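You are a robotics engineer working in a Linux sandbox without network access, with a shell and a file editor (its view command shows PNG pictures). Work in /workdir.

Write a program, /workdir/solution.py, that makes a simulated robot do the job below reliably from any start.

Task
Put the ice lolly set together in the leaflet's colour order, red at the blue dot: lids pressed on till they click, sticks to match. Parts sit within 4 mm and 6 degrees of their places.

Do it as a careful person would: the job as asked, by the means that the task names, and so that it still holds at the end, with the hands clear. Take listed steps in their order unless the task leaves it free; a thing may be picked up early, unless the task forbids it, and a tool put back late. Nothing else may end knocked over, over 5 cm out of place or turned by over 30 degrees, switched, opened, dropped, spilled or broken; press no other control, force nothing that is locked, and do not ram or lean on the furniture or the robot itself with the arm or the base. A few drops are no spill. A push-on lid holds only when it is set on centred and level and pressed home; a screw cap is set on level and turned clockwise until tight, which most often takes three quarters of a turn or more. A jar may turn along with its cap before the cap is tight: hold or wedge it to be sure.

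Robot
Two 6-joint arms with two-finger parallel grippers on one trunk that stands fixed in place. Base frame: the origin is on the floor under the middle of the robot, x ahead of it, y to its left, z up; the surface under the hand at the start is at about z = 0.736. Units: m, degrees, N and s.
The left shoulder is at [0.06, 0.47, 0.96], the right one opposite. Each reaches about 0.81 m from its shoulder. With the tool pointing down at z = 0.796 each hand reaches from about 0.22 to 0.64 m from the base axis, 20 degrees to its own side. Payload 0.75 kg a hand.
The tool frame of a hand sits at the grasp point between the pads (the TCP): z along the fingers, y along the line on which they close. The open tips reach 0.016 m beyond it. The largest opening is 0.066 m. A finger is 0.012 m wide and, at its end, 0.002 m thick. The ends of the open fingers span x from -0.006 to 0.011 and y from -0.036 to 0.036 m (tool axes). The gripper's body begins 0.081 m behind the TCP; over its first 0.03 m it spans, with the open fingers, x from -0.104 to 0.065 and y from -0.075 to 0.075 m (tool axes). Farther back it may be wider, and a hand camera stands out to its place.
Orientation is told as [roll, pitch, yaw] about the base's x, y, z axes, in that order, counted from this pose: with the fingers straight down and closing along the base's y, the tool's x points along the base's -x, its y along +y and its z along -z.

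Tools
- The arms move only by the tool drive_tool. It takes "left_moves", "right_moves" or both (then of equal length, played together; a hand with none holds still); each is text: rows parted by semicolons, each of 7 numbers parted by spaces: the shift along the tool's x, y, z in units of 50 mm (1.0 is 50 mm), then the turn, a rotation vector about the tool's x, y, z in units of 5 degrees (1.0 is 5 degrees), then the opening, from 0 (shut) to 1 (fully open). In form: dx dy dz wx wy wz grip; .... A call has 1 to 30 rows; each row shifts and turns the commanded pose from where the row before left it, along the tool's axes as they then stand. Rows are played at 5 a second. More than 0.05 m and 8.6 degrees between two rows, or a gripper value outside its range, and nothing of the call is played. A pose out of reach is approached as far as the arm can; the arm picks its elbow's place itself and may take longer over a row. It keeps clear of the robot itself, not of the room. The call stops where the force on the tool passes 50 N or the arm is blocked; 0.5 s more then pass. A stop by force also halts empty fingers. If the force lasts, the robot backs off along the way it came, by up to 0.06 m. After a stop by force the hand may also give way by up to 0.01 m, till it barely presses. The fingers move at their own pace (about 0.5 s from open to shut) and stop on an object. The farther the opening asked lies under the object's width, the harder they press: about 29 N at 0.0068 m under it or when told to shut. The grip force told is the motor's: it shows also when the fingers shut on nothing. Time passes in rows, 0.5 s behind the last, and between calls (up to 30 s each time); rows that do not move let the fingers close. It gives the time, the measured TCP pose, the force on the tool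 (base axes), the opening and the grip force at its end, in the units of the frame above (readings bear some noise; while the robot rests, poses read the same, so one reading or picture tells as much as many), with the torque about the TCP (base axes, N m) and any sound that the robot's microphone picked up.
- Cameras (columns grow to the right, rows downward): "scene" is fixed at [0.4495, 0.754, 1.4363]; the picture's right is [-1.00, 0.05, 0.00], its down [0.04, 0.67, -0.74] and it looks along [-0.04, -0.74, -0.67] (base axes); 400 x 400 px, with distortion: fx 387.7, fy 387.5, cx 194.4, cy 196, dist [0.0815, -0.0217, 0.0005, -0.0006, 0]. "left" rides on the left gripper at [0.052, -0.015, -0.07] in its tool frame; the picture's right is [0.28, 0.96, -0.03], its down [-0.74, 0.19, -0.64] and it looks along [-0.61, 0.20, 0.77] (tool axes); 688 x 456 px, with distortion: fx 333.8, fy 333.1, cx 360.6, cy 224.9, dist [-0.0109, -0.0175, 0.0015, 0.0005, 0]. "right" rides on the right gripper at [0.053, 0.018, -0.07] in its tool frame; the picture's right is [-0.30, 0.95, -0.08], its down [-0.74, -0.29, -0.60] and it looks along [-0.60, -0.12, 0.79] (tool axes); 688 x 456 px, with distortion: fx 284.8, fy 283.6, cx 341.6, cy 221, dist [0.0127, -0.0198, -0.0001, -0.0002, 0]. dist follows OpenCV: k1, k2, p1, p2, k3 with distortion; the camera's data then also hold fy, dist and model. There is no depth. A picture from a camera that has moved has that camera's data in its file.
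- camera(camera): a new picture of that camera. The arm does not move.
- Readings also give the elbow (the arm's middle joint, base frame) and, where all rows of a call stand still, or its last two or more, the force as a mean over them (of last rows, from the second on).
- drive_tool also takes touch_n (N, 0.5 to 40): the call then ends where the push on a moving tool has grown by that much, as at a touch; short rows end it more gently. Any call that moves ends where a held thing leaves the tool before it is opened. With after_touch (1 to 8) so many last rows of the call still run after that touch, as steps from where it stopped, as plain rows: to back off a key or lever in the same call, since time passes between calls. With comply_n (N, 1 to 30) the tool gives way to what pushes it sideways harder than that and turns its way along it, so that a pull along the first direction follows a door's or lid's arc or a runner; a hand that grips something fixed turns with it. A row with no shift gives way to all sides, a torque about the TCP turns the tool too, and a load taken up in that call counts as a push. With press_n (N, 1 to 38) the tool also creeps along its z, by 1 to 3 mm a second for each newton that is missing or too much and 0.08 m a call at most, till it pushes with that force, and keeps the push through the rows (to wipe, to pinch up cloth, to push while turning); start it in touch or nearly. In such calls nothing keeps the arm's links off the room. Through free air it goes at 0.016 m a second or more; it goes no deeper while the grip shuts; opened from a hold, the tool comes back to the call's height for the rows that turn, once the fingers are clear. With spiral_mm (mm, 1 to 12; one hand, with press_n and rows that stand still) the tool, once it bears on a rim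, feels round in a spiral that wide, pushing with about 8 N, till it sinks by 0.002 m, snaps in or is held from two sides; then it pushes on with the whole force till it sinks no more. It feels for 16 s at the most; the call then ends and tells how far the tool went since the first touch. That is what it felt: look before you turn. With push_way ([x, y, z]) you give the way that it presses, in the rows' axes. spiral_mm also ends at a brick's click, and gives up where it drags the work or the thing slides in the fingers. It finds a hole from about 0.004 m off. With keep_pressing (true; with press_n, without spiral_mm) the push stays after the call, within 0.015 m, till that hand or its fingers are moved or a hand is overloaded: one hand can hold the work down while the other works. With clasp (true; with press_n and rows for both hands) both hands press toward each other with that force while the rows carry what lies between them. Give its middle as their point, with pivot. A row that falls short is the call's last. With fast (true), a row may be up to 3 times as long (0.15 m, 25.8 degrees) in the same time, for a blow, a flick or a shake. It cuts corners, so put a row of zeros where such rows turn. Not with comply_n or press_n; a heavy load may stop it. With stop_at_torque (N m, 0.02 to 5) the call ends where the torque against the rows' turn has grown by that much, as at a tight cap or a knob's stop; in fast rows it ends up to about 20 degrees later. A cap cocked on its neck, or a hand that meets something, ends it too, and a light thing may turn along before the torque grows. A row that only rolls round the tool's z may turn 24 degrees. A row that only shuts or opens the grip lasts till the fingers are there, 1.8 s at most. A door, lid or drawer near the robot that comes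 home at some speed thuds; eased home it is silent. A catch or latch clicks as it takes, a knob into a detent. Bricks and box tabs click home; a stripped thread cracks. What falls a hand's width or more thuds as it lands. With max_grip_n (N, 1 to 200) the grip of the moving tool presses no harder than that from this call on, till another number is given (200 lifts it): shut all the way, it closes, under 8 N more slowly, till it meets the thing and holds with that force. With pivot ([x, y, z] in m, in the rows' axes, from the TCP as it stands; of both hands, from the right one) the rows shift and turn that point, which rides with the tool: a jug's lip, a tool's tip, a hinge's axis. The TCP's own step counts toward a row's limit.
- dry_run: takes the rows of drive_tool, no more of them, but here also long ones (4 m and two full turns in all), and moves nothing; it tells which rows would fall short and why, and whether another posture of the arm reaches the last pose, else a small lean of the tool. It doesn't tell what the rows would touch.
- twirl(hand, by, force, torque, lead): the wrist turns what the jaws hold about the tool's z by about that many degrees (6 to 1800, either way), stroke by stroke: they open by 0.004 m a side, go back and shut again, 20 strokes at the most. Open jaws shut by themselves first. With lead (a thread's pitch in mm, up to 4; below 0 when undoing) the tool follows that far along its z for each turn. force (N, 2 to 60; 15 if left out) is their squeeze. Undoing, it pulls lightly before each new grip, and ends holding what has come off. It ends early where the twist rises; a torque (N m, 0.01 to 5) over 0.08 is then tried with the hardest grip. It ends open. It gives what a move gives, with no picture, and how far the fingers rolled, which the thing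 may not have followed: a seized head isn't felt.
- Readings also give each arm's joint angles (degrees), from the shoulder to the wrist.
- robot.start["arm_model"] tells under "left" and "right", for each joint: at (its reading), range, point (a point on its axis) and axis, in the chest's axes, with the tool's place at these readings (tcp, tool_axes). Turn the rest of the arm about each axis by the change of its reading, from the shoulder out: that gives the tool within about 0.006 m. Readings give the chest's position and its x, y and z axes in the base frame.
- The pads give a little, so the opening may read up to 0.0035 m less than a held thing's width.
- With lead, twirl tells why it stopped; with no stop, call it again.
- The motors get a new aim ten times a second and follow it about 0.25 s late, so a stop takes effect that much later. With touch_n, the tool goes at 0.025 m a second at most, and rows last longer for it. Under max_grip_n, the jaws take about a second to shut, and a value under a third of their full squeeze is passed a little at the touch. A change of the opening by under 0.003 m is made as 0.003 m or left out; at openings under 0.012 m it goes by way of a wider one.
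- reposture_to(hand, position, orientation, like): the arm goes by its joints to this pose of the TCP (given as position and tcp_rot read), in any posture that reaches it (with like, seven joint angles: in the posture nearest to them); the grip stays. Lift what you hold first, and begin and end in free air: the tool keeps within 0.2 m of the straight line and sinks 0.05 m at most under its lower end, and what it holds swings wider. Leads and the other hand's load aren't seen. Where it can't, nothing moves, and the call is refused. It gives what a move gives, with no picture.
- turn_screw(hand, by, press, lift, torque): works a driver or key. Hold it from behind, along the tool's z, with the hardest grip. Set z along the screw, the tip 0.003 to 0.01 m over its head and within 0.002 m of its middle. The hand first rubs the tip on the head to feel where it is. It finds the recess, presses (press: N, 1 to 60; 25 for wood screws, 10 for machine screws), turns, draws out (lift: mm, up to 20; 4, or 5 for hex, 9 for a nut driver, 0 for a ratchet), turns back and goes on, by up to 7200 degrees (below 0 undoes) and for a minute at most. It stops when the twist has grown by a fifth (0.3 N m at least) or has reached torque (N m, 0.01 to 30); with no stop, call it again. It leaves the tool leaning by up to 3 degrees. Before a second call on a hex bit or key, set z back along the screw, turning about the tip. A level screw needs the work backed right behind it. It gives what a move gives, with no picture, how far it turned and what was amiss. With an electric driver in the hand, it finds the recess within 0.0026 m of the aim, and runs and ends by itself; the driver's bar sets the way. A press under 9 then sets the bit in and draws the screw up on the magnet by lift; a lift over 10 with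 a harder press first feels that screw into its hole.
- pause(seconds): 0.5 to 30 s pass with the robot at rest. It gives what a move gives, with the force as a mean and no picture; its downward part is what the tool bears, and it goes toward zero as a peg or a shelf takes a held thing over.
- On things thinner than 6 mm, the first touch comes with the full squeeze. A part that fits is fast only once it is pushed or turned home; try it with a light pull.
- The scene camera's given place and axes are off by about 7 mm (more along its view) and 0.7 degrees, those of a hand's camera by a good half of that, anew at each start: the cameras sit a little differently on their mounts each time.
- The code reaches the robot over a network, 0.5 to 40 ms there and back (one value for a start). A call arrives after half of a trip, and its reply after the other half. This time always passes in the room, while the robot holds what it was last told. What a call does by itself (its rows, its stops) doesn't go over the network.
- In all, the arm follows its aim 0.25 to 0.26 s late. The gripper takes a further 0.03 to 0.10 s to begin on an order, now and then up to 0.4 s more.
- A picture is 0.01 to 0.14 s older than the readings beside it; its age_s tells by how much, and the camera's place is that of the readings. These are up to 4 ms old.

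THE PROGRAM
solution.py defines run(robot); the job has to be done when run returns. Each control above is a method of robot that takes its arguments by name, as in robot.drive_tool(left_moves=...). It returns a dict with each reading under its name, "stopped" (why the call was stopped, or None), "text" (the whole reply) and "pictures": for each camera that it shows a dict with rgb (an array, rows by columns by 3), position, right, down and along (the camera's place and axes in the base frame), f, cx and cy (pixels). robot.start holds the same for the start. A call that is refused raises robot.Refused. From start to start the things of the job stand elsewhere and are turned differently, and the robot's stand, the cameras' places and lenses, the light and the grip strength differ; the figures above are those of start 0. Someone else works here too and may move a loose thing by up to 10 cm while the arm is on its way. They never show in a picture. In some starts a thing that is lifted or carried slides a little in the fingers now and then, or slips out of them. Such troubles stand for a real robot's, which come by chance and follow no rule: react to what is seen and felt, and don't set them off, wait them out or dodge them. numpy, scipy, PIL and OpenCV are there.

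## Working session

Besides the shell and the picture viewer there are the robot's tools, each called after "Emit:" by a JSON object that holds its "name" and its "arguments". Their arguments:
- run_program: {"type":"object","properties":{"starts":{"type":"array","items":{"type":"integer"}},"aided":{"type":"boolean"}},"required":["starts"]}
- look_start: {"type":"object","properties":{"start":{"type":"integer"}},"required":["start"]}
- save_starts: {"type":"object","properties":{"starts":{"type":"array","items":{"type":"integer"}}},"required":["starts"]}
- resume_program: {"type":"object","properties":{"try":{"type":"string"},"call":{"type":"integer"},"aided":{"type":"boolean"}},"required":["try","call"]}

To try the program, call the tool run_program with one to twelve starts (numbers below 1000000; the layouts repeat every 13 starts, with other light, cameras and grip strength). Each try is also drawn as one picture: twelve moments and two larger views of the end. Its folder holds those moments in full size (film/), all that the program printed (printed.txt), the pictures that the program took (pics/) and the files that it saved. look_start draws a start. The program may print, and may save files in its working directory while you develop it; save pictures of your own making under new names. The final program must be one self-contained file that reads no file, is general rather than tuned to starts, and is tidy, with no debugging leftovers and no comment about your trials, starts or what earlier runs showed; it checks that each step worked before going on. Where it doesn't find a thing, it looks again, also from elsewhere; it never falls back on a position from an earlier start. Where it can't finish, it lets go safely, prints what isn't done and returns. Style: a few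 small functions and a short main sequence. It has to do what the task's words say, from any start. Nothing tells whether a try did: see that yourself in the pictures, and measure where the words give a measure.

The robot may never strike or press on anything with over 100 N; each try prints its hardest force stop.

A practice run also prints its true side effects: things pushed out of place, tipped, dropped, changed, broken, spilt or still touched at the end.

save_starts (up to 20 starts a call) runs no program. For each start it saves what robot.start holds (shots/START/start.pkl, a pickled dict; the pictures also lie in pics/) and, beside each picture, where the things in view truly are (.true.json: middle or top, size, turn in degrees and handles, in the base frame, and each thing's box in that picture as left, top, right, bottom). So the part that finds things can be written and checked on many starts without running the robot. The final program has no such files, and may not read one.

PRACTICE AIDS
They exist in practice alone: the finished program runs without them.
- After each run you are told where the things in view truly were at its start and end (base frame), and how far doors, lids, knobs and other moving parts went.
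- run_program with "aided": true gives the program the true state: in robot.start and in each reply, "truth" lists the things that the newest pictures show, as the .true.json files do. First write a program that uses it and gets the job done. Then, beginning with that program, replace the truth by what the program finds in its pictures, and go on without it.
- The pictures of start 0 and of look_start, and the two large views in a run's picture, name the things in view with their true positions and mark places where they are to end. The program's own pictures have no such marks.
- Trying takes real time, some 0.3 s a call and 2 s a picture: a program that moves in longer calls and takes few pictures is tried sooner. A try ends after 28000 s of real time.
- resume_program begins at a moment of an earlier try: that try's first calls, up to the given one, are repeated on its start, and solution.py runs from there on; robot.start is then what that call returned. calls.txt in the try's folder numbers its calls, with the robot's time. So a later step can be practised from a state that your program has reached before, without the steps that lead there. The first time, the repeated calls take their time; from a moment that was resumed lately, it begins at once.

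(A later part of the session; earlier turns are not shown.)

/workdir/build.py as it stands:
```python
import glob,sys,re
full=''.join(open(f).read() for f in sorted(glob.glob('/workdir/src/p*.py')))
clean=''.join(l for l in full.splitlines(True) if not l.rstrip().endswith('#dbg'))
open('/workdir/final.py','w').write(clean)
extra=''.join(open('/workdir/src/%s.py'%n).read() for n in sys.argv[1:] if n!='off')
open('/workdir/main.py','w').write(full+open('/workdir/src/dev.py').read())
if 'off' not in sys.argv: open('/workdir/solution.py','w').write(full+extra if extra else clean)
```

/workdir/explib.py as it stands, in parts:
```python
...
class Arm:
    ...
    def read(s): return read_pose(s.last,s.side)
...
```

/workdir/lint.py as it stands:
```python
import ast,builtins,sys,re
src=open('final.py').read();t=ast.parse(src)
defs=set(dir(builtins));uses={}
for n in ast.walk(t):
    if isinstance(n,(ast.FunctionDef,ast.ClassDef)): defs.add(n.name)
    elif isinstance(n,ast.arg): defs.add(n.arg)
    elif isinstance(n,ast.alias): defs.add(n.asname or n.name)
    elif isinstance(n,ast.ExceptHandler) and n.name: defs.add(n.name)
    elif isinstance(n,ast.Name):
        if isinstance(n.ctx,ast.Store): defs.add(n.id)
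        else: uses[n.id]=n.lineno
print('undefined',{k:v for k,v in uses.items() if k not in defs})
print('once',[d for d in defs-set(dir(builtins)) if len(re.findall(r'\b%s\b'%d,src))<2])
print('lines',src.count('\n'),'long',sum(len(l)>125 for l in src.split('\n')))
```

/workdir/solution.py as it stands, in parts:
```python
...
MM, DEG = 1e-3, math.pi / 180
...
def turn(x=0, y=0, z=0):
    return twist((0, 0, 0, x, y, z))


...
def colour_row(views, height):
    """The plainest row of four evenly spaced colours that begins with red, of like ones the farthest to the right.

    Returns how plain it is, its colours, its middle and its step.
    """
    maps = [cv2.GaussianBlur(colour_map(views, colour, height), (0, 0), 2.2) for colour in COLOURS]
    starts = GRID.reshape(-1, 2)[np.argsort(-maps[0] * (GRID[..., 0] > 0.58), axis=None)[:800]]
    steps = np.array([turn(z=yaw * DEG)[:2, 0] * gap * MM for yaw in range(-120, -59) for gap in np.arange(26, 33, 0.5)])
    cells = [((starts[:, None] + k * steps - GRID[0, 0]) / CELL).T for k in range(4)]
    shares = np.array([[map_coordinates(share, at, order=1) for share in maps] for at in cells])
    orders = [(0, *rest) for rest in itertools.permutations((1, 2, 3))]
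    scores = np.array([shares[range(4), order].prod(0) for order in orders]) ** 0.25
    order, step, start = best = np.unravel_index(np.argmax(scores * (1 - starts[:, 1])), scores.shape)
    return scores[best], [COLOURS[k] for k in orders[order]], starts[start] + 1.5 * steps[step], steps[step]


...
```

```bash
cd /workdir && sed -n 1100,1420p solution.py
```

```text
def read_leaflet(scene, views):
    """Find the leaflet's view from above: it gives the colours' order and the board's place."""
    height = 0.054
    score, order, middle, step = colour_row(views, scene.pose()[2, 3] + height)
    if score < 0.32:
        return False
    width = 14.4 * norm(step) / MM
    board = Shape([(ring(width, 200, 0, at=(0, 100)), ring(width, 10, 280, at=(0, 167)))], step=15)
    foot = shift(-4.55 * norm(step), -height / math.tan(60 * DEG))
    scene.leaflet = board, shift(*middle, scene.pose()[2, 3]) @ turn(z=math.atan2(step[1], step[0])) @ foot
    scene.order = order
    return True


# ---------------------------------------------------------------- grasps

# For each kind: heights at which to hold it and its sizes there (mm), and how well it must be lined up (m).
Kind = namedtuple('Kind', 'holds sizes tolerance')
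KINDS = {'mould': Kind((70, 77, 82), (45.4, 25.4), 0.0006), 'lid': Kind((12,), (54, 34), 0.0004),
         'stick': Kind((88, 97), (22.8, 7.5), 0.0003)}
MOULD_WITH_LID = Kind((91,), (54, 34), 0.0006)
# Where a part is to go, and how deep it goes in there (m).
Goal = namedtuple('Goal', 'parent joint offset depth')
# The tool's pose in the part's frame, the width between the pads, the opening to come with, the share of margins used.
Grasp = namedtuple('Grasp', 'cost arm pose width opening slack')
BACK_OFF, LIFT, PAD = shift(z=-0.045), 0.04, shift(z=-0.007)
# A skew grasp turns the part as the fingers shut, and with a stick its holder, which may turn only a little.
SKEWS, SMALL_SKEWS = (-42, -34, -26, -18, -10, 10, 18, 26, 34, 42), (-20, -14, -8, 8, 14, 20)


def kind_of(part):
    return MOULD_WITH_LID if part.lid() else KINDS[part.kind]


def goal_pose(goal):
    return rigid(goal.parent.pose() @ goal.joint @ goal.offset)


def held_grasp(part):
    arm = part.parent
    return Grasp(0, arm, inv(rigid(part.pose())) @ arm.tool(), arm.get('width') + MM, FULL_OPENING, 0.75)


def needed_rise(arm, tool):
    """How far the tool has to rise for the hand to be just clear of the table."""
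    return max(0, arm.scene.pose()[2, 3] + 0.002 - carry(tool, arm.hand(0.03).corners)[:, 2].min())


def effort(grasp, tool, lift, opening, obstacles):
    """What it costs to bring the tool to a pose, along its fingers or from above; infinite if it cannot be done."""
    arm, postures, gap = grasp.arm, [], 0.008
    if (rise := needed_rise(arm, tool)) > 0.012:
        return np.inf
    for pose in (tool, shift(z=lift) @ tool, tool @ BACK_OFF):
        postures.append(arm.solve(shift(z=rise) @ pose, grasp.slack))
        if postures[-1] is None or tool[2, 2] > -0.2:
            return np.inf
    for q in (*postures, (postures[0] + postures[1]) / 2, (postures[0] + postures[2]) / 2):
        gap = clearance(arm.bodies(q, opening, load=False), obstacles, gap)
        if gap < 0.002 * (1 - grasp.slack):
            return np.inf
    return max(map(strain, postures)) + 2 * (1 + tool[2, 2]) + 400 * (0.008 - gap) + 200 * rise


def grasps(scene, part, pose, slack=0.0, skews=(0,)):
    """All ways to take the part at this pose, the cheapest first."""
    kind, obstacles, found = kind_of(part), scene.obstacles(part)[1:], []
    leans = range(-172, 181, 3 if slack else 8)
    for arm, skew, quarter, lean, hold in itertools.product(scene.arms, skews, range(4), leans, kind.holds):
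        attitude = turn(z=(quarter * 90 + skew) * DEG) @ turn(y=(180 - lean) * DEG)
        tool = pose @ shift(z=hold * MM * scene.scale()) @ attitude @ PAD
        if tool[2, 2] < -0.3 and abs(tool[2, 1]) < 0.3 and not (skew and quarter % 2):
            across, width = np.roll(kind.sizes, quarter) * MM * scene.scale()
            width = width * math.cos(skew * DEG) + across * abs(math.sin(skew * DEG))
            blind = max(0, 0.05 - norm((inv(pose) @ tool @ arm.nominal_mount)[:2, 3]))
            extra = abs(skew) / 10 + 60 * blind + kind.holds.index(hold) + RNG.uniform(0, max(0, part.tries - 2))
            for opening in (min(width + room, FULL_OPENING) for room in (0.018, 0.01)):
                grasp = Grasp(0, arm, inv(pose) @ shift(z=needed_rise(arm, tool)) @ tool, width, opening, slack)
                cost = effort(grasp, tool, LIFT, opening, obstacles) + extra + 150 * (width + 0.018 - opening)
                if cost < np.inf:
                    found.append(grasp._replace(cost=cost))
                    break
    return sorted(found, key=lambda grasp: grasp.cost)


def best_way(scene, part, options, goal):
    """The cheapest grasp that also brings the part to the goal, either way round: (cost, grasp, goal)."""
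    best, obstacles = (np.inf, None, None), scene.obstacles(part)[1:]
    ends = [(end, goal_pose(end)) for end in (goal, goal._replace(offset=goal.offset @ turn(z=math.pi)))]
    for grasp, (end, pose) in itertools.product(options, ends):
        if grasp.cost < best[0]:
            cost = grasp.cost + effort(grasp, pose @ grasp.pose, goal.depth + 0.015, grasp.width + 0.008, obstacles)
            best = (cost, grasp, end) if cost < best[0] else best
    return best


def stopovers(scene, part):
    """Groups of free places where the part could be set down to be taken anew, the best group first."""
    obstacles, room = scene.obstacles(part)[1:], Shape([block(100, 100, 0, 100, 45)], step=10)
    places = [at for at in itertools.product(np.arange(0.26, 0.56, 0.05), np.arange(-0.3, 0.31, 0.06))
              if clearance([(room, shift(*at, scene.pose()[2, 3]))], obstacles, 0.01) >= 0.01]
    if part.kind == 'stick' and scene.holder.parent:
        slots = [Goal(scene.holder, shift(x * MM, 0, 8 * MM), np.eye(4), 0.03) for x in SLOTS]
        others = [stick.pose()[:3, 3] for stick in scene.sticks.values() if stick.root() is scene]
        yield [slot for slot in slots if all(norm(goal_pose(slot)[:3, 3] - foot) > 0.03 for foot in others)]
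    for rotation in [ON_SIDE] if part.kind == 'stick' else [np.eye(4), ON_SIDE, ON_END]:
        yield [Goal(scene, shift(*np.divide(at, scene.scale())), turn(z=yaw * DEG) @ resting(part.shape, rotation), 0)
               for at in places for yaw in range(0, 180 if rotation[2, 2] > 0.5 else 360, 36)]


def plan_stopover(scene, part, options, onward, group):
    """A way to one of the stopovers from which one of the onward grasps can take the part: (cost, grasp, stopover)."""
    best = np.inf, None, None
    for stop in group:
        later = best_way(scene, part, onward, stop)[0]
        if later < best[0]:
            cost, grasp, stop = best_way(scene, part, options, stop)
            best = (cost + later, grasp, stop) if cost + later < best[0] else best
    return best


def ways(scene, part):
    """Ever bolder tries to find a way for the part: straight to its goal, then by stopovers."""
    options, onward, pose = {}, {}, rigid(part.pose())
    for slack in (0, 0.3, 0.6):
        options[slack] = grasps(scene, part, pose, slack) if part.root() is scene else [held_grasp(part)]
        if not options[slack] and (part.parent is scene or (part.parent is scene.holder and slack > 0.5)):
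            options[slack] = grasps(scene, part, pose, slack, SKEWS if part.parent is scene else SMALL_SKEWS)
        yield best_way(scene, part, options[slack], part.goal)
        onward[slack] = grasps(scene, part, goal_pose(part.goal), slack)
    for group, slack in itertools.product(stopovers(scene, part), options):
        if options[slack]:
            yield plan_stopover(scene, part, options[slack], onward[slack], group)


def plan_move(scene, part):
    """A grasp and where to bring the part with it."""
    for _, grasp, end in ways(scene, part):
        if grasp:
            return grasp, end
    part.tries += 2
    if part.parent is scene:
        part.lose()
    raise Trouble(f'there is no way to bring the {part} to its place')


# ---------------------------------------------------------------- handling

HELD_PLAY, TABLE_PLAY, TIPPED = spread(1.5, 0.7, 1.5, 1.2, 2, 1.2), spread(3, 3, 1, 2, 2, 4), spread(0, 0, 1, 4, 4, 0)
HOME_PLAY = {'mould': spread(0.7, 0.7, 0.3, 1.5, 1.5, 1.5), 'lid': spread(0.4, 0.4, 0.5, 0.6, 0.6, 1),
             'stick': SEAT_PLAY['stick']}
SHOULDER, TIPS, SEATED, POCKET = np.eye(6)[1], np.array([0.002, 0, 0.016]), 0.002, 0.004


def look_at(scene, arms, part, least=SEEN):
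    if scene.look(arms, part)[part.lid() or part] < least:
        (part.lid() or part).lose()
        raise Trouble(f'the {part} is not where it was')


def misfit(part, goal):
    """The shift and turn of a part against a goal."""
    return untwist(inv(goal_pose(goal)) @ rigid(part.pose()))


def tool_over(part, goal, height):
    """The tool pose that holds the part so high over its goal."""
    up = rigid(goal.parent.pose())[:3, 2]
    return shift(*height * up) @ goal_pose(goal) @ inv(rigid(part.pose())) @ part.parent.tool()


def foot(part):
    """The middle of a held part's lower end in the tool frame."""
    return carry(inv(part.parent.tool()), part.pose()[:3, 3])


def squeezed(part, arm):
    """The part's pose in the hand once the pads have centred and squared it."""
    local = inv(arm.pose()) @ part.pose()
    axis = local[:3, abs(np.array(kind_of(part).sizes) * MM - arm.get('width')).argmin()]
    squaring = Rotation.align_vectors([(0, 1, 0)], [axis * np.sign(axis[1])])[0]
    local = inv(PAD) @ turn(*squaring.as_rotvec()) @ PAD @ local
    return shift(y=-local[1, 3]) @ local


def grasp_pose(scene, part, grasp):
    """The tool pose for a grasp of the part as last seen; it leans a little more or less if the arm needs that."""
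    poses = [rigid(part.pose()) @ grasp.pose @ inv(PAD) @ turn(y=lean * DEG) @ PAD for lean in (0, 2, -2, 4, -4, 6, -6)]
    bold, obstacles = grasp._replace(slack=0.75), scene.obstacles(part)[1:]
    return next((pose for pose in poses if effort(bold, pose, LIFT, grasp.opening, obstacles) < np.inf), poses[0])


def approach(scene, part, grasp):
    """Bring the open fingers round a part, looking at it twice on the way."""
    arm = grasp.arm
    travel(arm, arm.reach(rigid(part.pose()) @ grasp.pose @ BACK_OFF))
    arm.grip(grasp.opening)
    for short, least in ((0.025, SEEN), (0, DIMLY_SEEN)):
        look_at(scene, [arm], part, least)
        pose = grasp_pose(scene, part, grasp)
        settle(arm, pose @ shift(z=(inv(pose) @ arm.tool())[2, 3]), np.zeros(3), 0.002, 0.004)
        glide(arm, pose @ shift(z=-short))
    settle(arm, pose, np.zeros(3), 0.001)


def swivel(scene, stick, grasp):
    """Turn the holder a little by a slow skew squeeze on a stick, which would jam in its slot if lifted so."""
    approach(scene, stick, grasp)
    for opening in (*np.arange(grasp.width, 0.004, -0.0033), grasp.opening):
        grasp.arm.grip(opening)
    scene.holder.lose()
    back_off(grasp.arm)


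def pick(scene, part, grasp):
    """Take a part and lift it clear."""
    arm = grasp.arm
    approach(scene, part, grasp)
    arm.grip(0)
    if not 0.4 * grasp.width < arm.get('width') < grasp.width + 0.004:
        arm.grip(grasp.opening)
        part.lose()
        raise Trouble(f'the fingers missed the {part}')
    up = part.pose()[:3, 2] * (part.goal.depth + 0.02) if part.parent is part.goal.parent else (0, 0, LIFT)
    part.attach(arm, np.eye(4), squeezed(part, arm), HELD_PLAY)
    glide(arm, shift(*up) @ arm.tool(), 0.008, learn=False)
    scene.look([arm], part)


def watch(scene, part, goal):
    """Set the free hand's camera across the line of sight of the working one. Returns the arms that can see."""
    arm, mouth = part.parent, goal_pose(goal) @ shift(z=goal.depth * scene.scale())
    points = carry(mouth, np.vstack([ring(46, 26, 8), ring(20, 10, 20), ring(20, 10, 40)]))
    sight = points.mean(0) - arm.camera()[:3, 3]
    low = tool_over(part, goal, 0)
    postures = [arm.solve(pose, np.inf) for pose in (arm.tool(), low, low @ BACK_OFF)]
    avoid = [body for q in postures for body in arm.bodies(q, load=False)]
    shunned = np.array([sight / norm(sight), mouth[:3, 0]])

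    def cost(q, eye):
        return (shunned @ eye[:3, 2]) ** 2 @ (4, 2)

    for distance in (0.2, 0.3):
        with contextlib.suppress(Trouble):
            travel(arm.other, viewpoint(arm.other, points, distance, cost, (20, 32, 45, 58), avoid))
            return [arm, arm.other]
    return [arm]


def height_over(scene, eyes, part, goal):
    """Measure a held part and its seat anew; returns the part's height over the seat's mouth."""
    seen = scene.look(eyes, goal.parent, part)
    if not any(seen[link] >= SEEN for link in goal.parent.chain()):
        goal.parent.chain()[0].lose()
        raise Trouble(f'the {goal.parent} is not to be seen')
    if seen[part.lid() or part] < DIMLY_SEEN:
        raise Trouble(f'the {part} is not to be seen in the fingers')
    return misfit(part, goal)[2] - goal.depth * scene.scale()


def sink(arm, point, depth):
    """Lower a point of the tool frame by the shoulder alone."""
    nudge(arm, SHOULDER * depth / -arm.slopes(point)[2, 1], learn=False)


def line_up(scene, eyes, part, goal, aside):
    """Hold the part just over the mouth of its seat, as seen in the newest pictures. Returns how high."""
    arm, mouth = part.parent, goal.depth * scene.scale()
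    height_over(scene, eyes, part, goal)
    settle(arm, tool_over(part, goal, mouth + 0.007), foot(part), 0.002, 0.003)
    arm.relax(0.7 * SHOULDER)
    for _ in range(4):
        height_over(scene, eyes, part, goal)
        if trim(arm, foot(part), carry(goal_pose(goal), np.r_[aside, mouth]), kind_of(part).tolerance):
            break
    return misfit(part, goal)[2] - mouth


def enter(scene, eyes, part, goal):
    """Dip the part's lower end into its seat, after a miss again close by. Returns the tool pose that seats it."""
    arm = part.parent
    for attempt in range(8):
        height = line_up(scene, eyes, part, goal, RNG.standard_normal(2) * 0.12 * MM * attempt)
        seated = tool_over(part, goal, 0)
        for depth in (max(0.002, height + 0.004), 0.003):
            sink(arm, foot(part), depth)
            height = height_over(scene, eyes, part, goal)
            if height < -0.0025:
                return seated
            if height > -0.0008:
                break
        sink(arm, foot(part), height - 0.008)
    raise Trouble(f'the {part} does not go in')


def slide_in(scene, eyes, part, goal):
    """Bring a mould or stick down to the bottom of its seat. A mould that lands beside its pocket is dipped into it."""
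    arm = part.parent
    glide(arm, shift(z=0.005) @ enter(scene, eyes, part, goal), 0.008, learn=False)
    sink(arm, foot(part), max(0, misfit(part, goal)[2] + MM * (part.kind == 'mould')))
    if part.kind == 'mould' and height_over(scene, eyes, part, goal._replace(depth=0)) > SEATED:
        sink(arm, foot(part), -0.007)
        enter(scene, eyes, part, goal._replace(depth=POCKET))


def snap_on(scene, eyes, lid, goal):
    """Set a lid into its mould and press it home. A click on the way means that it is home already."""
    clicks = scene.clicks
    try:
        enter(scene, eyes, lid, goal)
        press(lid.parent, foot(lid))
    except Trouble:
        if scene.clicks == clicks:
            raise


def press(arm, point):
    """Push a point of the tool frame straight down, ever harder till it clicks or slips, then ease off."""
    rest, give = arm.read + arm.sag, -arm.slopes(point)[2] / STIFFNESS
    for force in range(4, 45, 4):
```

```bash
cd /workdir && sed -n 1420,1700p solution.py
```

```text
    for force in range(4, 45, 4):
        height = arm.reading()[2, 3]
        going = arm.send(arm.between(arm.aim, rest + give * force) + [rest + give * force])
        if not going or (force > 20 and arm.load() and arm.reading()[2, 3] < height - 0.8 * MM):
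            break
    arm.send(arm.between(arm.aim, rest + give * 6))


def let_go(scene, part):
    """Open the fingers as wide as there is room; off a lid in small steps first, so that it does not cling to a pad.

    Fingers that open against something come off it again.
    """
    arm, obstacles = part.parent, scene.obstacles()[1:]
    steps = arm.get('width') + np.array([0.0035, 0.007] if part.kind == 'lid' else [])
    openings = np.minimum(arm.get('width') + np.array([0.0105, 0.014, 0.02, 0.028]), FULL_OPENING)
    gaps = [clearance(arm.bodies(opening=opening, load=False), obstacles, 0.005) for opening in openings]
    for opening in (*steps, openings[np.argmax(openings / 8 + gaps)]):
        arm.grip(opening)
    if arm.get('width') < arm.opening - 0.0035:
        arm.grip(arm.get('width') - 0.006)


def sits(part, leeway):
    """Whether a part stands straight in its seat, no higher than by the leeway."""
    error = inv(goal_pose(part.goal)) @ rigid(part.pose())
    return part.parent is part.goal.parent and -POCKET < error[2, 3] < leeway and error[2, 2] > math.cos(4 * DEG)


def question(scene, parts):
    """Before a look that is to judge these parts: allow that the moulds among them have tipped."""
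    for part in parts:
        if part.parent is scene.stand:
            scene.belief.loosen(part.slot, TIPPED)


def judge(part):
    """Note whether a part sits as it should. A mould under a loose lid has to wait till that is settled."""
    lid = part.lid()
    if part.goal and part.parent is part.goal.parent and part.root() and (not lid or lid.clicked):
        part.done = part.clicked if part.kind == 'lid' else sits(part, POCKET if lid else SEATED)
        if part.done:
            part.attach(part.parent, part.joint, part.offset, HOME_PLAY[part.kind])


def check(scene, eyes, part):
    """Look how a part sits that has just been left, and what it sits in."""
    question(scene, part.chain())
    look_at(scene, eyes, part)
    for link in part.chain():
        judge(link)


def place(scene, part, goal):
    """Bring the held part to a goal and let go."""
    arm, eyes, clicks = part.parent, [part.parent], scene.clicks
    travel(arm, arm.reach(tool_over(part, goal, goal.depth * scene.scale() + (0.02 if goal.depth else 0.035))))
    if goal.depth:
        eyes = watch(scene, part, goal)
        (snap_on if part.kind == 'lid' else slide_in)(scene, eyes, part, goal)
    else:
        settle(arm, tool_over(part, goal, 0.006 + needed_rise(arm, tool_over(part, goal, 0))), np.zeros(3), 0.003)
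        sink(arm, np.zeros(3), 0.007)
    let_go(scene, part)
    part.attach(*goal[:3], SEAT_PLAY[part.kind] if goal.depth else TABLE_PLAY)
    part.done = part.clicked = part.kind == 'lid' and scene.clicks > clicks
    back_off(arm)
    check(scene, eyes, part)


def tamp(scene, lid):
    """Press a lid that lies in its mould home with the fingertips."""
    options, clicks = grasps(scene, lid, rigid(lid.pose())), scene.clicks
    grasp = min(options, key=lambda grasp: grasp.cost + 30 * grasp.pose[2, 2]) if options else plan_move(scene, lid)[0]
    arm, on_tray = grasp.arm, shift(*(0, 0, 0.011) - carry(grasp.pose, TIPS)) @ grasp.pose
    travel(arm, arm.reach(rigid(lid.pose()) @ shift(z=0.03) @ on_tray))
    arm.grip(0.013)
    look_at(scene, [arm], lid, DIMLY_SEEN)
    for height in (0.02, 0.008):
        settle(arm, rigid(lid.pose()) @ shift(z=height) @ on_tray, TIPS, 0.0012)
    with contextlib.suppress(Trouble):
        glide(arm, rigid(lid.pose()) @ on_tray, learn=False)
        press(arm, TIPS)
    lid.done = lid.clicked = scene.clicks > clicks
    glide(arm, shift(z=0.03) @ arm.tool(), learn=False)
    check(scene, [arm], lid)
    lid.done = lid.clicked = lid.clicked or sits(lid, SEATED / 2)


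# ---------------------------------------------------------------- the job

PLACES = np.mgrid[0.26:0.75:0.04, -0.46:0.57:0.04, 0.78:0.79].reshape(3, -1).T
MIDDLE = PLACES[(abs(PLACES[:, :2] - (0.38, 0.02)) < (0.1, 0.17)).all(1)]
OUT_OF_REACH, TRIES = 50, 10


def own_half(arm, places):
    return places[places[:, 1] * np.sign(arm.shoulder[1]) > -0.05]


def review(scene, views):
    """Hold the loose things against fresh views, and search these for whatever is missing."""
    for part in scene.parts[::-1]:
        if part.root() is scene and not part.done and len(best := clearest(scene, part, views)[:3]) > 1:
            if scene.track(best, part) < SEEN:
                part.lose()
    for part in sorted(scene.parts, key=lambda part: part.kind == 'mould') * 2:
        if not part.parent and find(scene, part, views):
            judge(part)


def search(scene, part):
    """Look for a lost thing: round where it was last seen, all over the table, and where it most seems to be."""
    views, arms, centre = [], [arm for arm in scene.arms if not arm.load()], part.last_seen
    for radius in (0.12, 0.22, np.inf, 0.1):
        near = PLACES if centre is None else PLACES[norm(PLACES[:, :2] - centre[:2, 3], axis=1) < radius]
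        for arm in arms:
            places = own_half(arm, near) if len(arms) > 1 else near
            views += survey(arm, places, (3 + len(places) // 40) * (len(places) > 3), views)
        if views:
            review(scene, views)
            centre = hunch(scene, part, views) if len(near) == len(PLACES) else centre
        if part.parent:
            return
    part.tries += 5
    raise Trouble(f'the {part} was not found')


def explore(scene):
    """Picture the table from both hands till the stand, its dot and the leaflet are found. Returns the views."""
    views, calibrated = [], False
    for _ in range(4):
        for arm in scene.arms:
            views += survey(arm, dot_places(scene)[:, 0] if calibrated else MIDDLE, 4, [])
            views += survey(arm, own_half(arm, PLACES), 7, views)
        calibrated = calibrated or calibrate(scene, views)
        if calibrated and orient(scene, views) and read_leaflet(scene, views):
            return views
    raise Trouble('the stand, its dot or the leaflet was not found')


def take_stock(scene):
    """Find all things before any is touched."""
    views = explore(scene)
    review(scene, views)
    for part in scene.parts:
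        if not part.parent:
            part.last_seen = hunch(scene, part, views)
            with contextlib.suppress(Trouble):
                search(scene, part)


def cost_of(scene, part, goals):
    options = grasps(scene, part, rigid(part.pose())) if part.root() and goals[0].parent.root() else []
    return [min(best_way(scene, part, options, goal)[0], OUT_OF_REACH) if options else OUT_OF_REACH for goal in goals]


def assign(scene):
    """Give each mould a window within its reach, and each lid and stick its place in the leaflet's order."""
    windows = [Goal(scene.stand, shift(x * MM, 0, 47 * MM), shift(z=-42 * MM), 0.0451) for x in WINDOWS]
    costs = {mould: cost_of(scene, mould, windows) for mould in scene.moulds}
    row = min(itertools.permutations(scene.moulds), key=lambda row: sum(costs[mould][k] for k, mould in enumerate(row)))
    for window, mould, colour in zip(windows, row, scene.order):
        mould.goal = window
        scene.lids[colour].goal = Goal(mould, shift(z=79 * MM), np.eye(4), 0.006)
        scene.sticks[colour].goal = Goal(scene.lids[colour], shift(z=-56.5 * MM), np.eye(4), 0.0666)


def next_part(scene):
    """The part in a hand, or the next by the leaflet's steps: the hardest first, while there is most room.

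    What has failed again and again waits till the others are out of its way.
    """
    held = [part for part in scene.parts if part.parent in scene.arms]
    ranks = {part: (part.tries // 3, list(KINDS).index(part.kind), part.parent is not None) for part in scene.parts
             if part.goal and not part.done and part.tries < TRIES and (part.kind == 'mould' or part.goal.parent.done)}
    first = held or [part for part in ranks if ranks[part] == min(ranks.values())]
    return max(first, key=lambda part: cost_of(scene, part, [part.goal])[0] % OUT_OF_REACH, default=None)


def advance(scene, part):
    """Bring a part to its place, or to a stopover on the way there."""
    fast_lids = [lid for lid in scene.lids.values() if lid.clicked and lid.goal.parent is part]
    for needed in (part.goal.parent, part, *fast_lids):
        if not needed.root():
            search(scene, needed.chain()[0])
    if part.done or not (part.root() and part.goal.parent.root()):
        return
    if part.kind == 'lid' and part.tries % 3 and sits(part, POCKET):
        return tamp(scene, part)
    if part.root() is scene:
        grasp = plan_move(scene, part)[0]
        if part.parent is scene.holder and 0.1 < abs(grasp.pose[0, 1]) < 0.9:
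            return swivel(scene, part, grasp)
        pick(scene, part, grasp)
    place(scene, part, plan_move(scene, part)[1])


def set_aside(scene, part):
    """Put a held part down on a free place; failing that, let it go where it is."""
    arm = part.parent
    stops = [stop for group in stopovers(scene, part) for stop in group if not stop.depth]
    options = [best_way(scene, part, [held_grasp(part)], stop) for stop in stops]
    with contextlib.suppress(Trouble):
        if stop := min(options, key=lambda way: way[0], default=[None])[-1]:
            place(scene, part, stop)
    if arm.load():
        arm.grip(arm.get('width') + 0.01)
        part.lose()


def recover(scene, arm):
    """After trouble: feel whether the hand still holds its part, and rise clear. A stubborn part is put down."""
    part = arm.load()
    arm.grip(arm.opening)
    if part and arm.get('width') < 0.0015:
        print(f'{part}: it has left the fingers')
        part.lose()
    with contextlib.suppress(Trouble):
        for _ in range(4):
            if arm.tool()[2, 3] < scene.pose()[2, 3] + 0.24:
                glide(arm, shift(z=0.02) @ arm.tool(), learn=False)
    if arm.load() and part.tries >= 3:
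        set_aside(scene, part)


def assemble(scene):
    """Work on the parts till each is done or has been tried often enough."""
    for part in scene.parts:
        part.tries = min(part.tries, TRIES - 4)
    while scene.stand.tries < TRIES and (part := next_part(scene)):
        part.tries += 1
        try:
            advance(scene, part)
        except (Trouble, scene.robot.Refused, np.linalg.LinAlgError) as trouble:
            print(f'{part}: {trouble}')
            for arm in scene.arms:
                recover(scene, arm)


def inspect(scene):
    """Look at the set from both hands and judge its parts anew. Tells whether all is done."""
    if scene.stand.parent:
        places = PLACES[norm((PLACES - scene.stand.centre())[:, :2], axis=1) < 0.13]
        views = [view for arm in scene.arms for view in survey(arm, places, 2, [])]
        built = [part for part in scene.parts if scene.stand in part.chain()]
        question(scene, built)
        shares = [scene.track(clearest(scene, part, views)[:3], part) for part in built]
        for part, share in zip(built, shares):
            if share < DIMLY_SEEN and not any(other.parent is part for other in built):
                part.lose()
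            judge(part)
    return all(part.done for part in scene.parts if part.goal)


def withdraw(scene):
    """Put down what is still held, take the hands clear and tell what is not done."""
    for arm in scene.arms:
        with contextlib.suppress(Trouble, scene.robot.Refused):
            if arm.load():
                set_aside(scene, arm.load())
            travel(arm, PARKED)
    undone = [str(part) for part in scene.parts if part.kind in KINDS and not part.done]
    print('Not done: ' + ', '.join(undone) if undone else 'The lolly set is put together.')


def run(robot):
    scene = Scene(robot)
    try:
        take_stock(scene)
        assign(scene)
        for _ in range(3):
            assemble(scene)
            if inspect(scene):
                break
    except (Trouble, robot.Refused) as trouble:
        print(trouble)
    withdraw(scene)
```

```bash
cd /workdir && grep -ln "for yaw in range(-120, -59)" src/*.py && python3 - <<'E'
import glob
for f in glob.glob('src/p*.py'):
    s=open(f).read()
    old="    steps = np.array([turn(z=yaw * DEG)[:2, 0] * gap * MM for yaw in range(-120, -59) for gap in np.arange(26, 33, 0.5)])\n"
    new="    gaps = np.arange(26, 33, 0.5)\n    steps = np.array([turn(z=yaw * DEG)[:2, 0] * gap * MM for yaw in range(-120, -59) for gap in gaps])\n"
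    if old in s:
        open(f,'w').write(s.replace(old,new)); print('done',f)
E
python3 build.py && python3 lint.py && awk 'length>120' solution.py | wc -l && diff solution.py tmp/final_038.py; python3 -c "import ast;ast.parse(open('solution.py').read())"; md5sum solution.py
```

```text
src/p6_find.py
done src/p6_find.py
undefined {}
once ['__str__', 'run']
lines 1698 long 0
0
1092,1093c1092
<     gaps = np.arange(26, 33, 0.5)
<     steps = np.array([turn(z=yaw * DEG)[:2, 0] * gap * MM for yaw in range(-120, -59) for gap in gaps])
---
>     steps = np.array([turn(z=yaw * DEG)[:2, 0] * gap * MM for yaw in range(-120, -59) for gap in np.arange(26, 33, 0.5)])
3639faa688db27acd60d87ed65d0adff  solution.py
```

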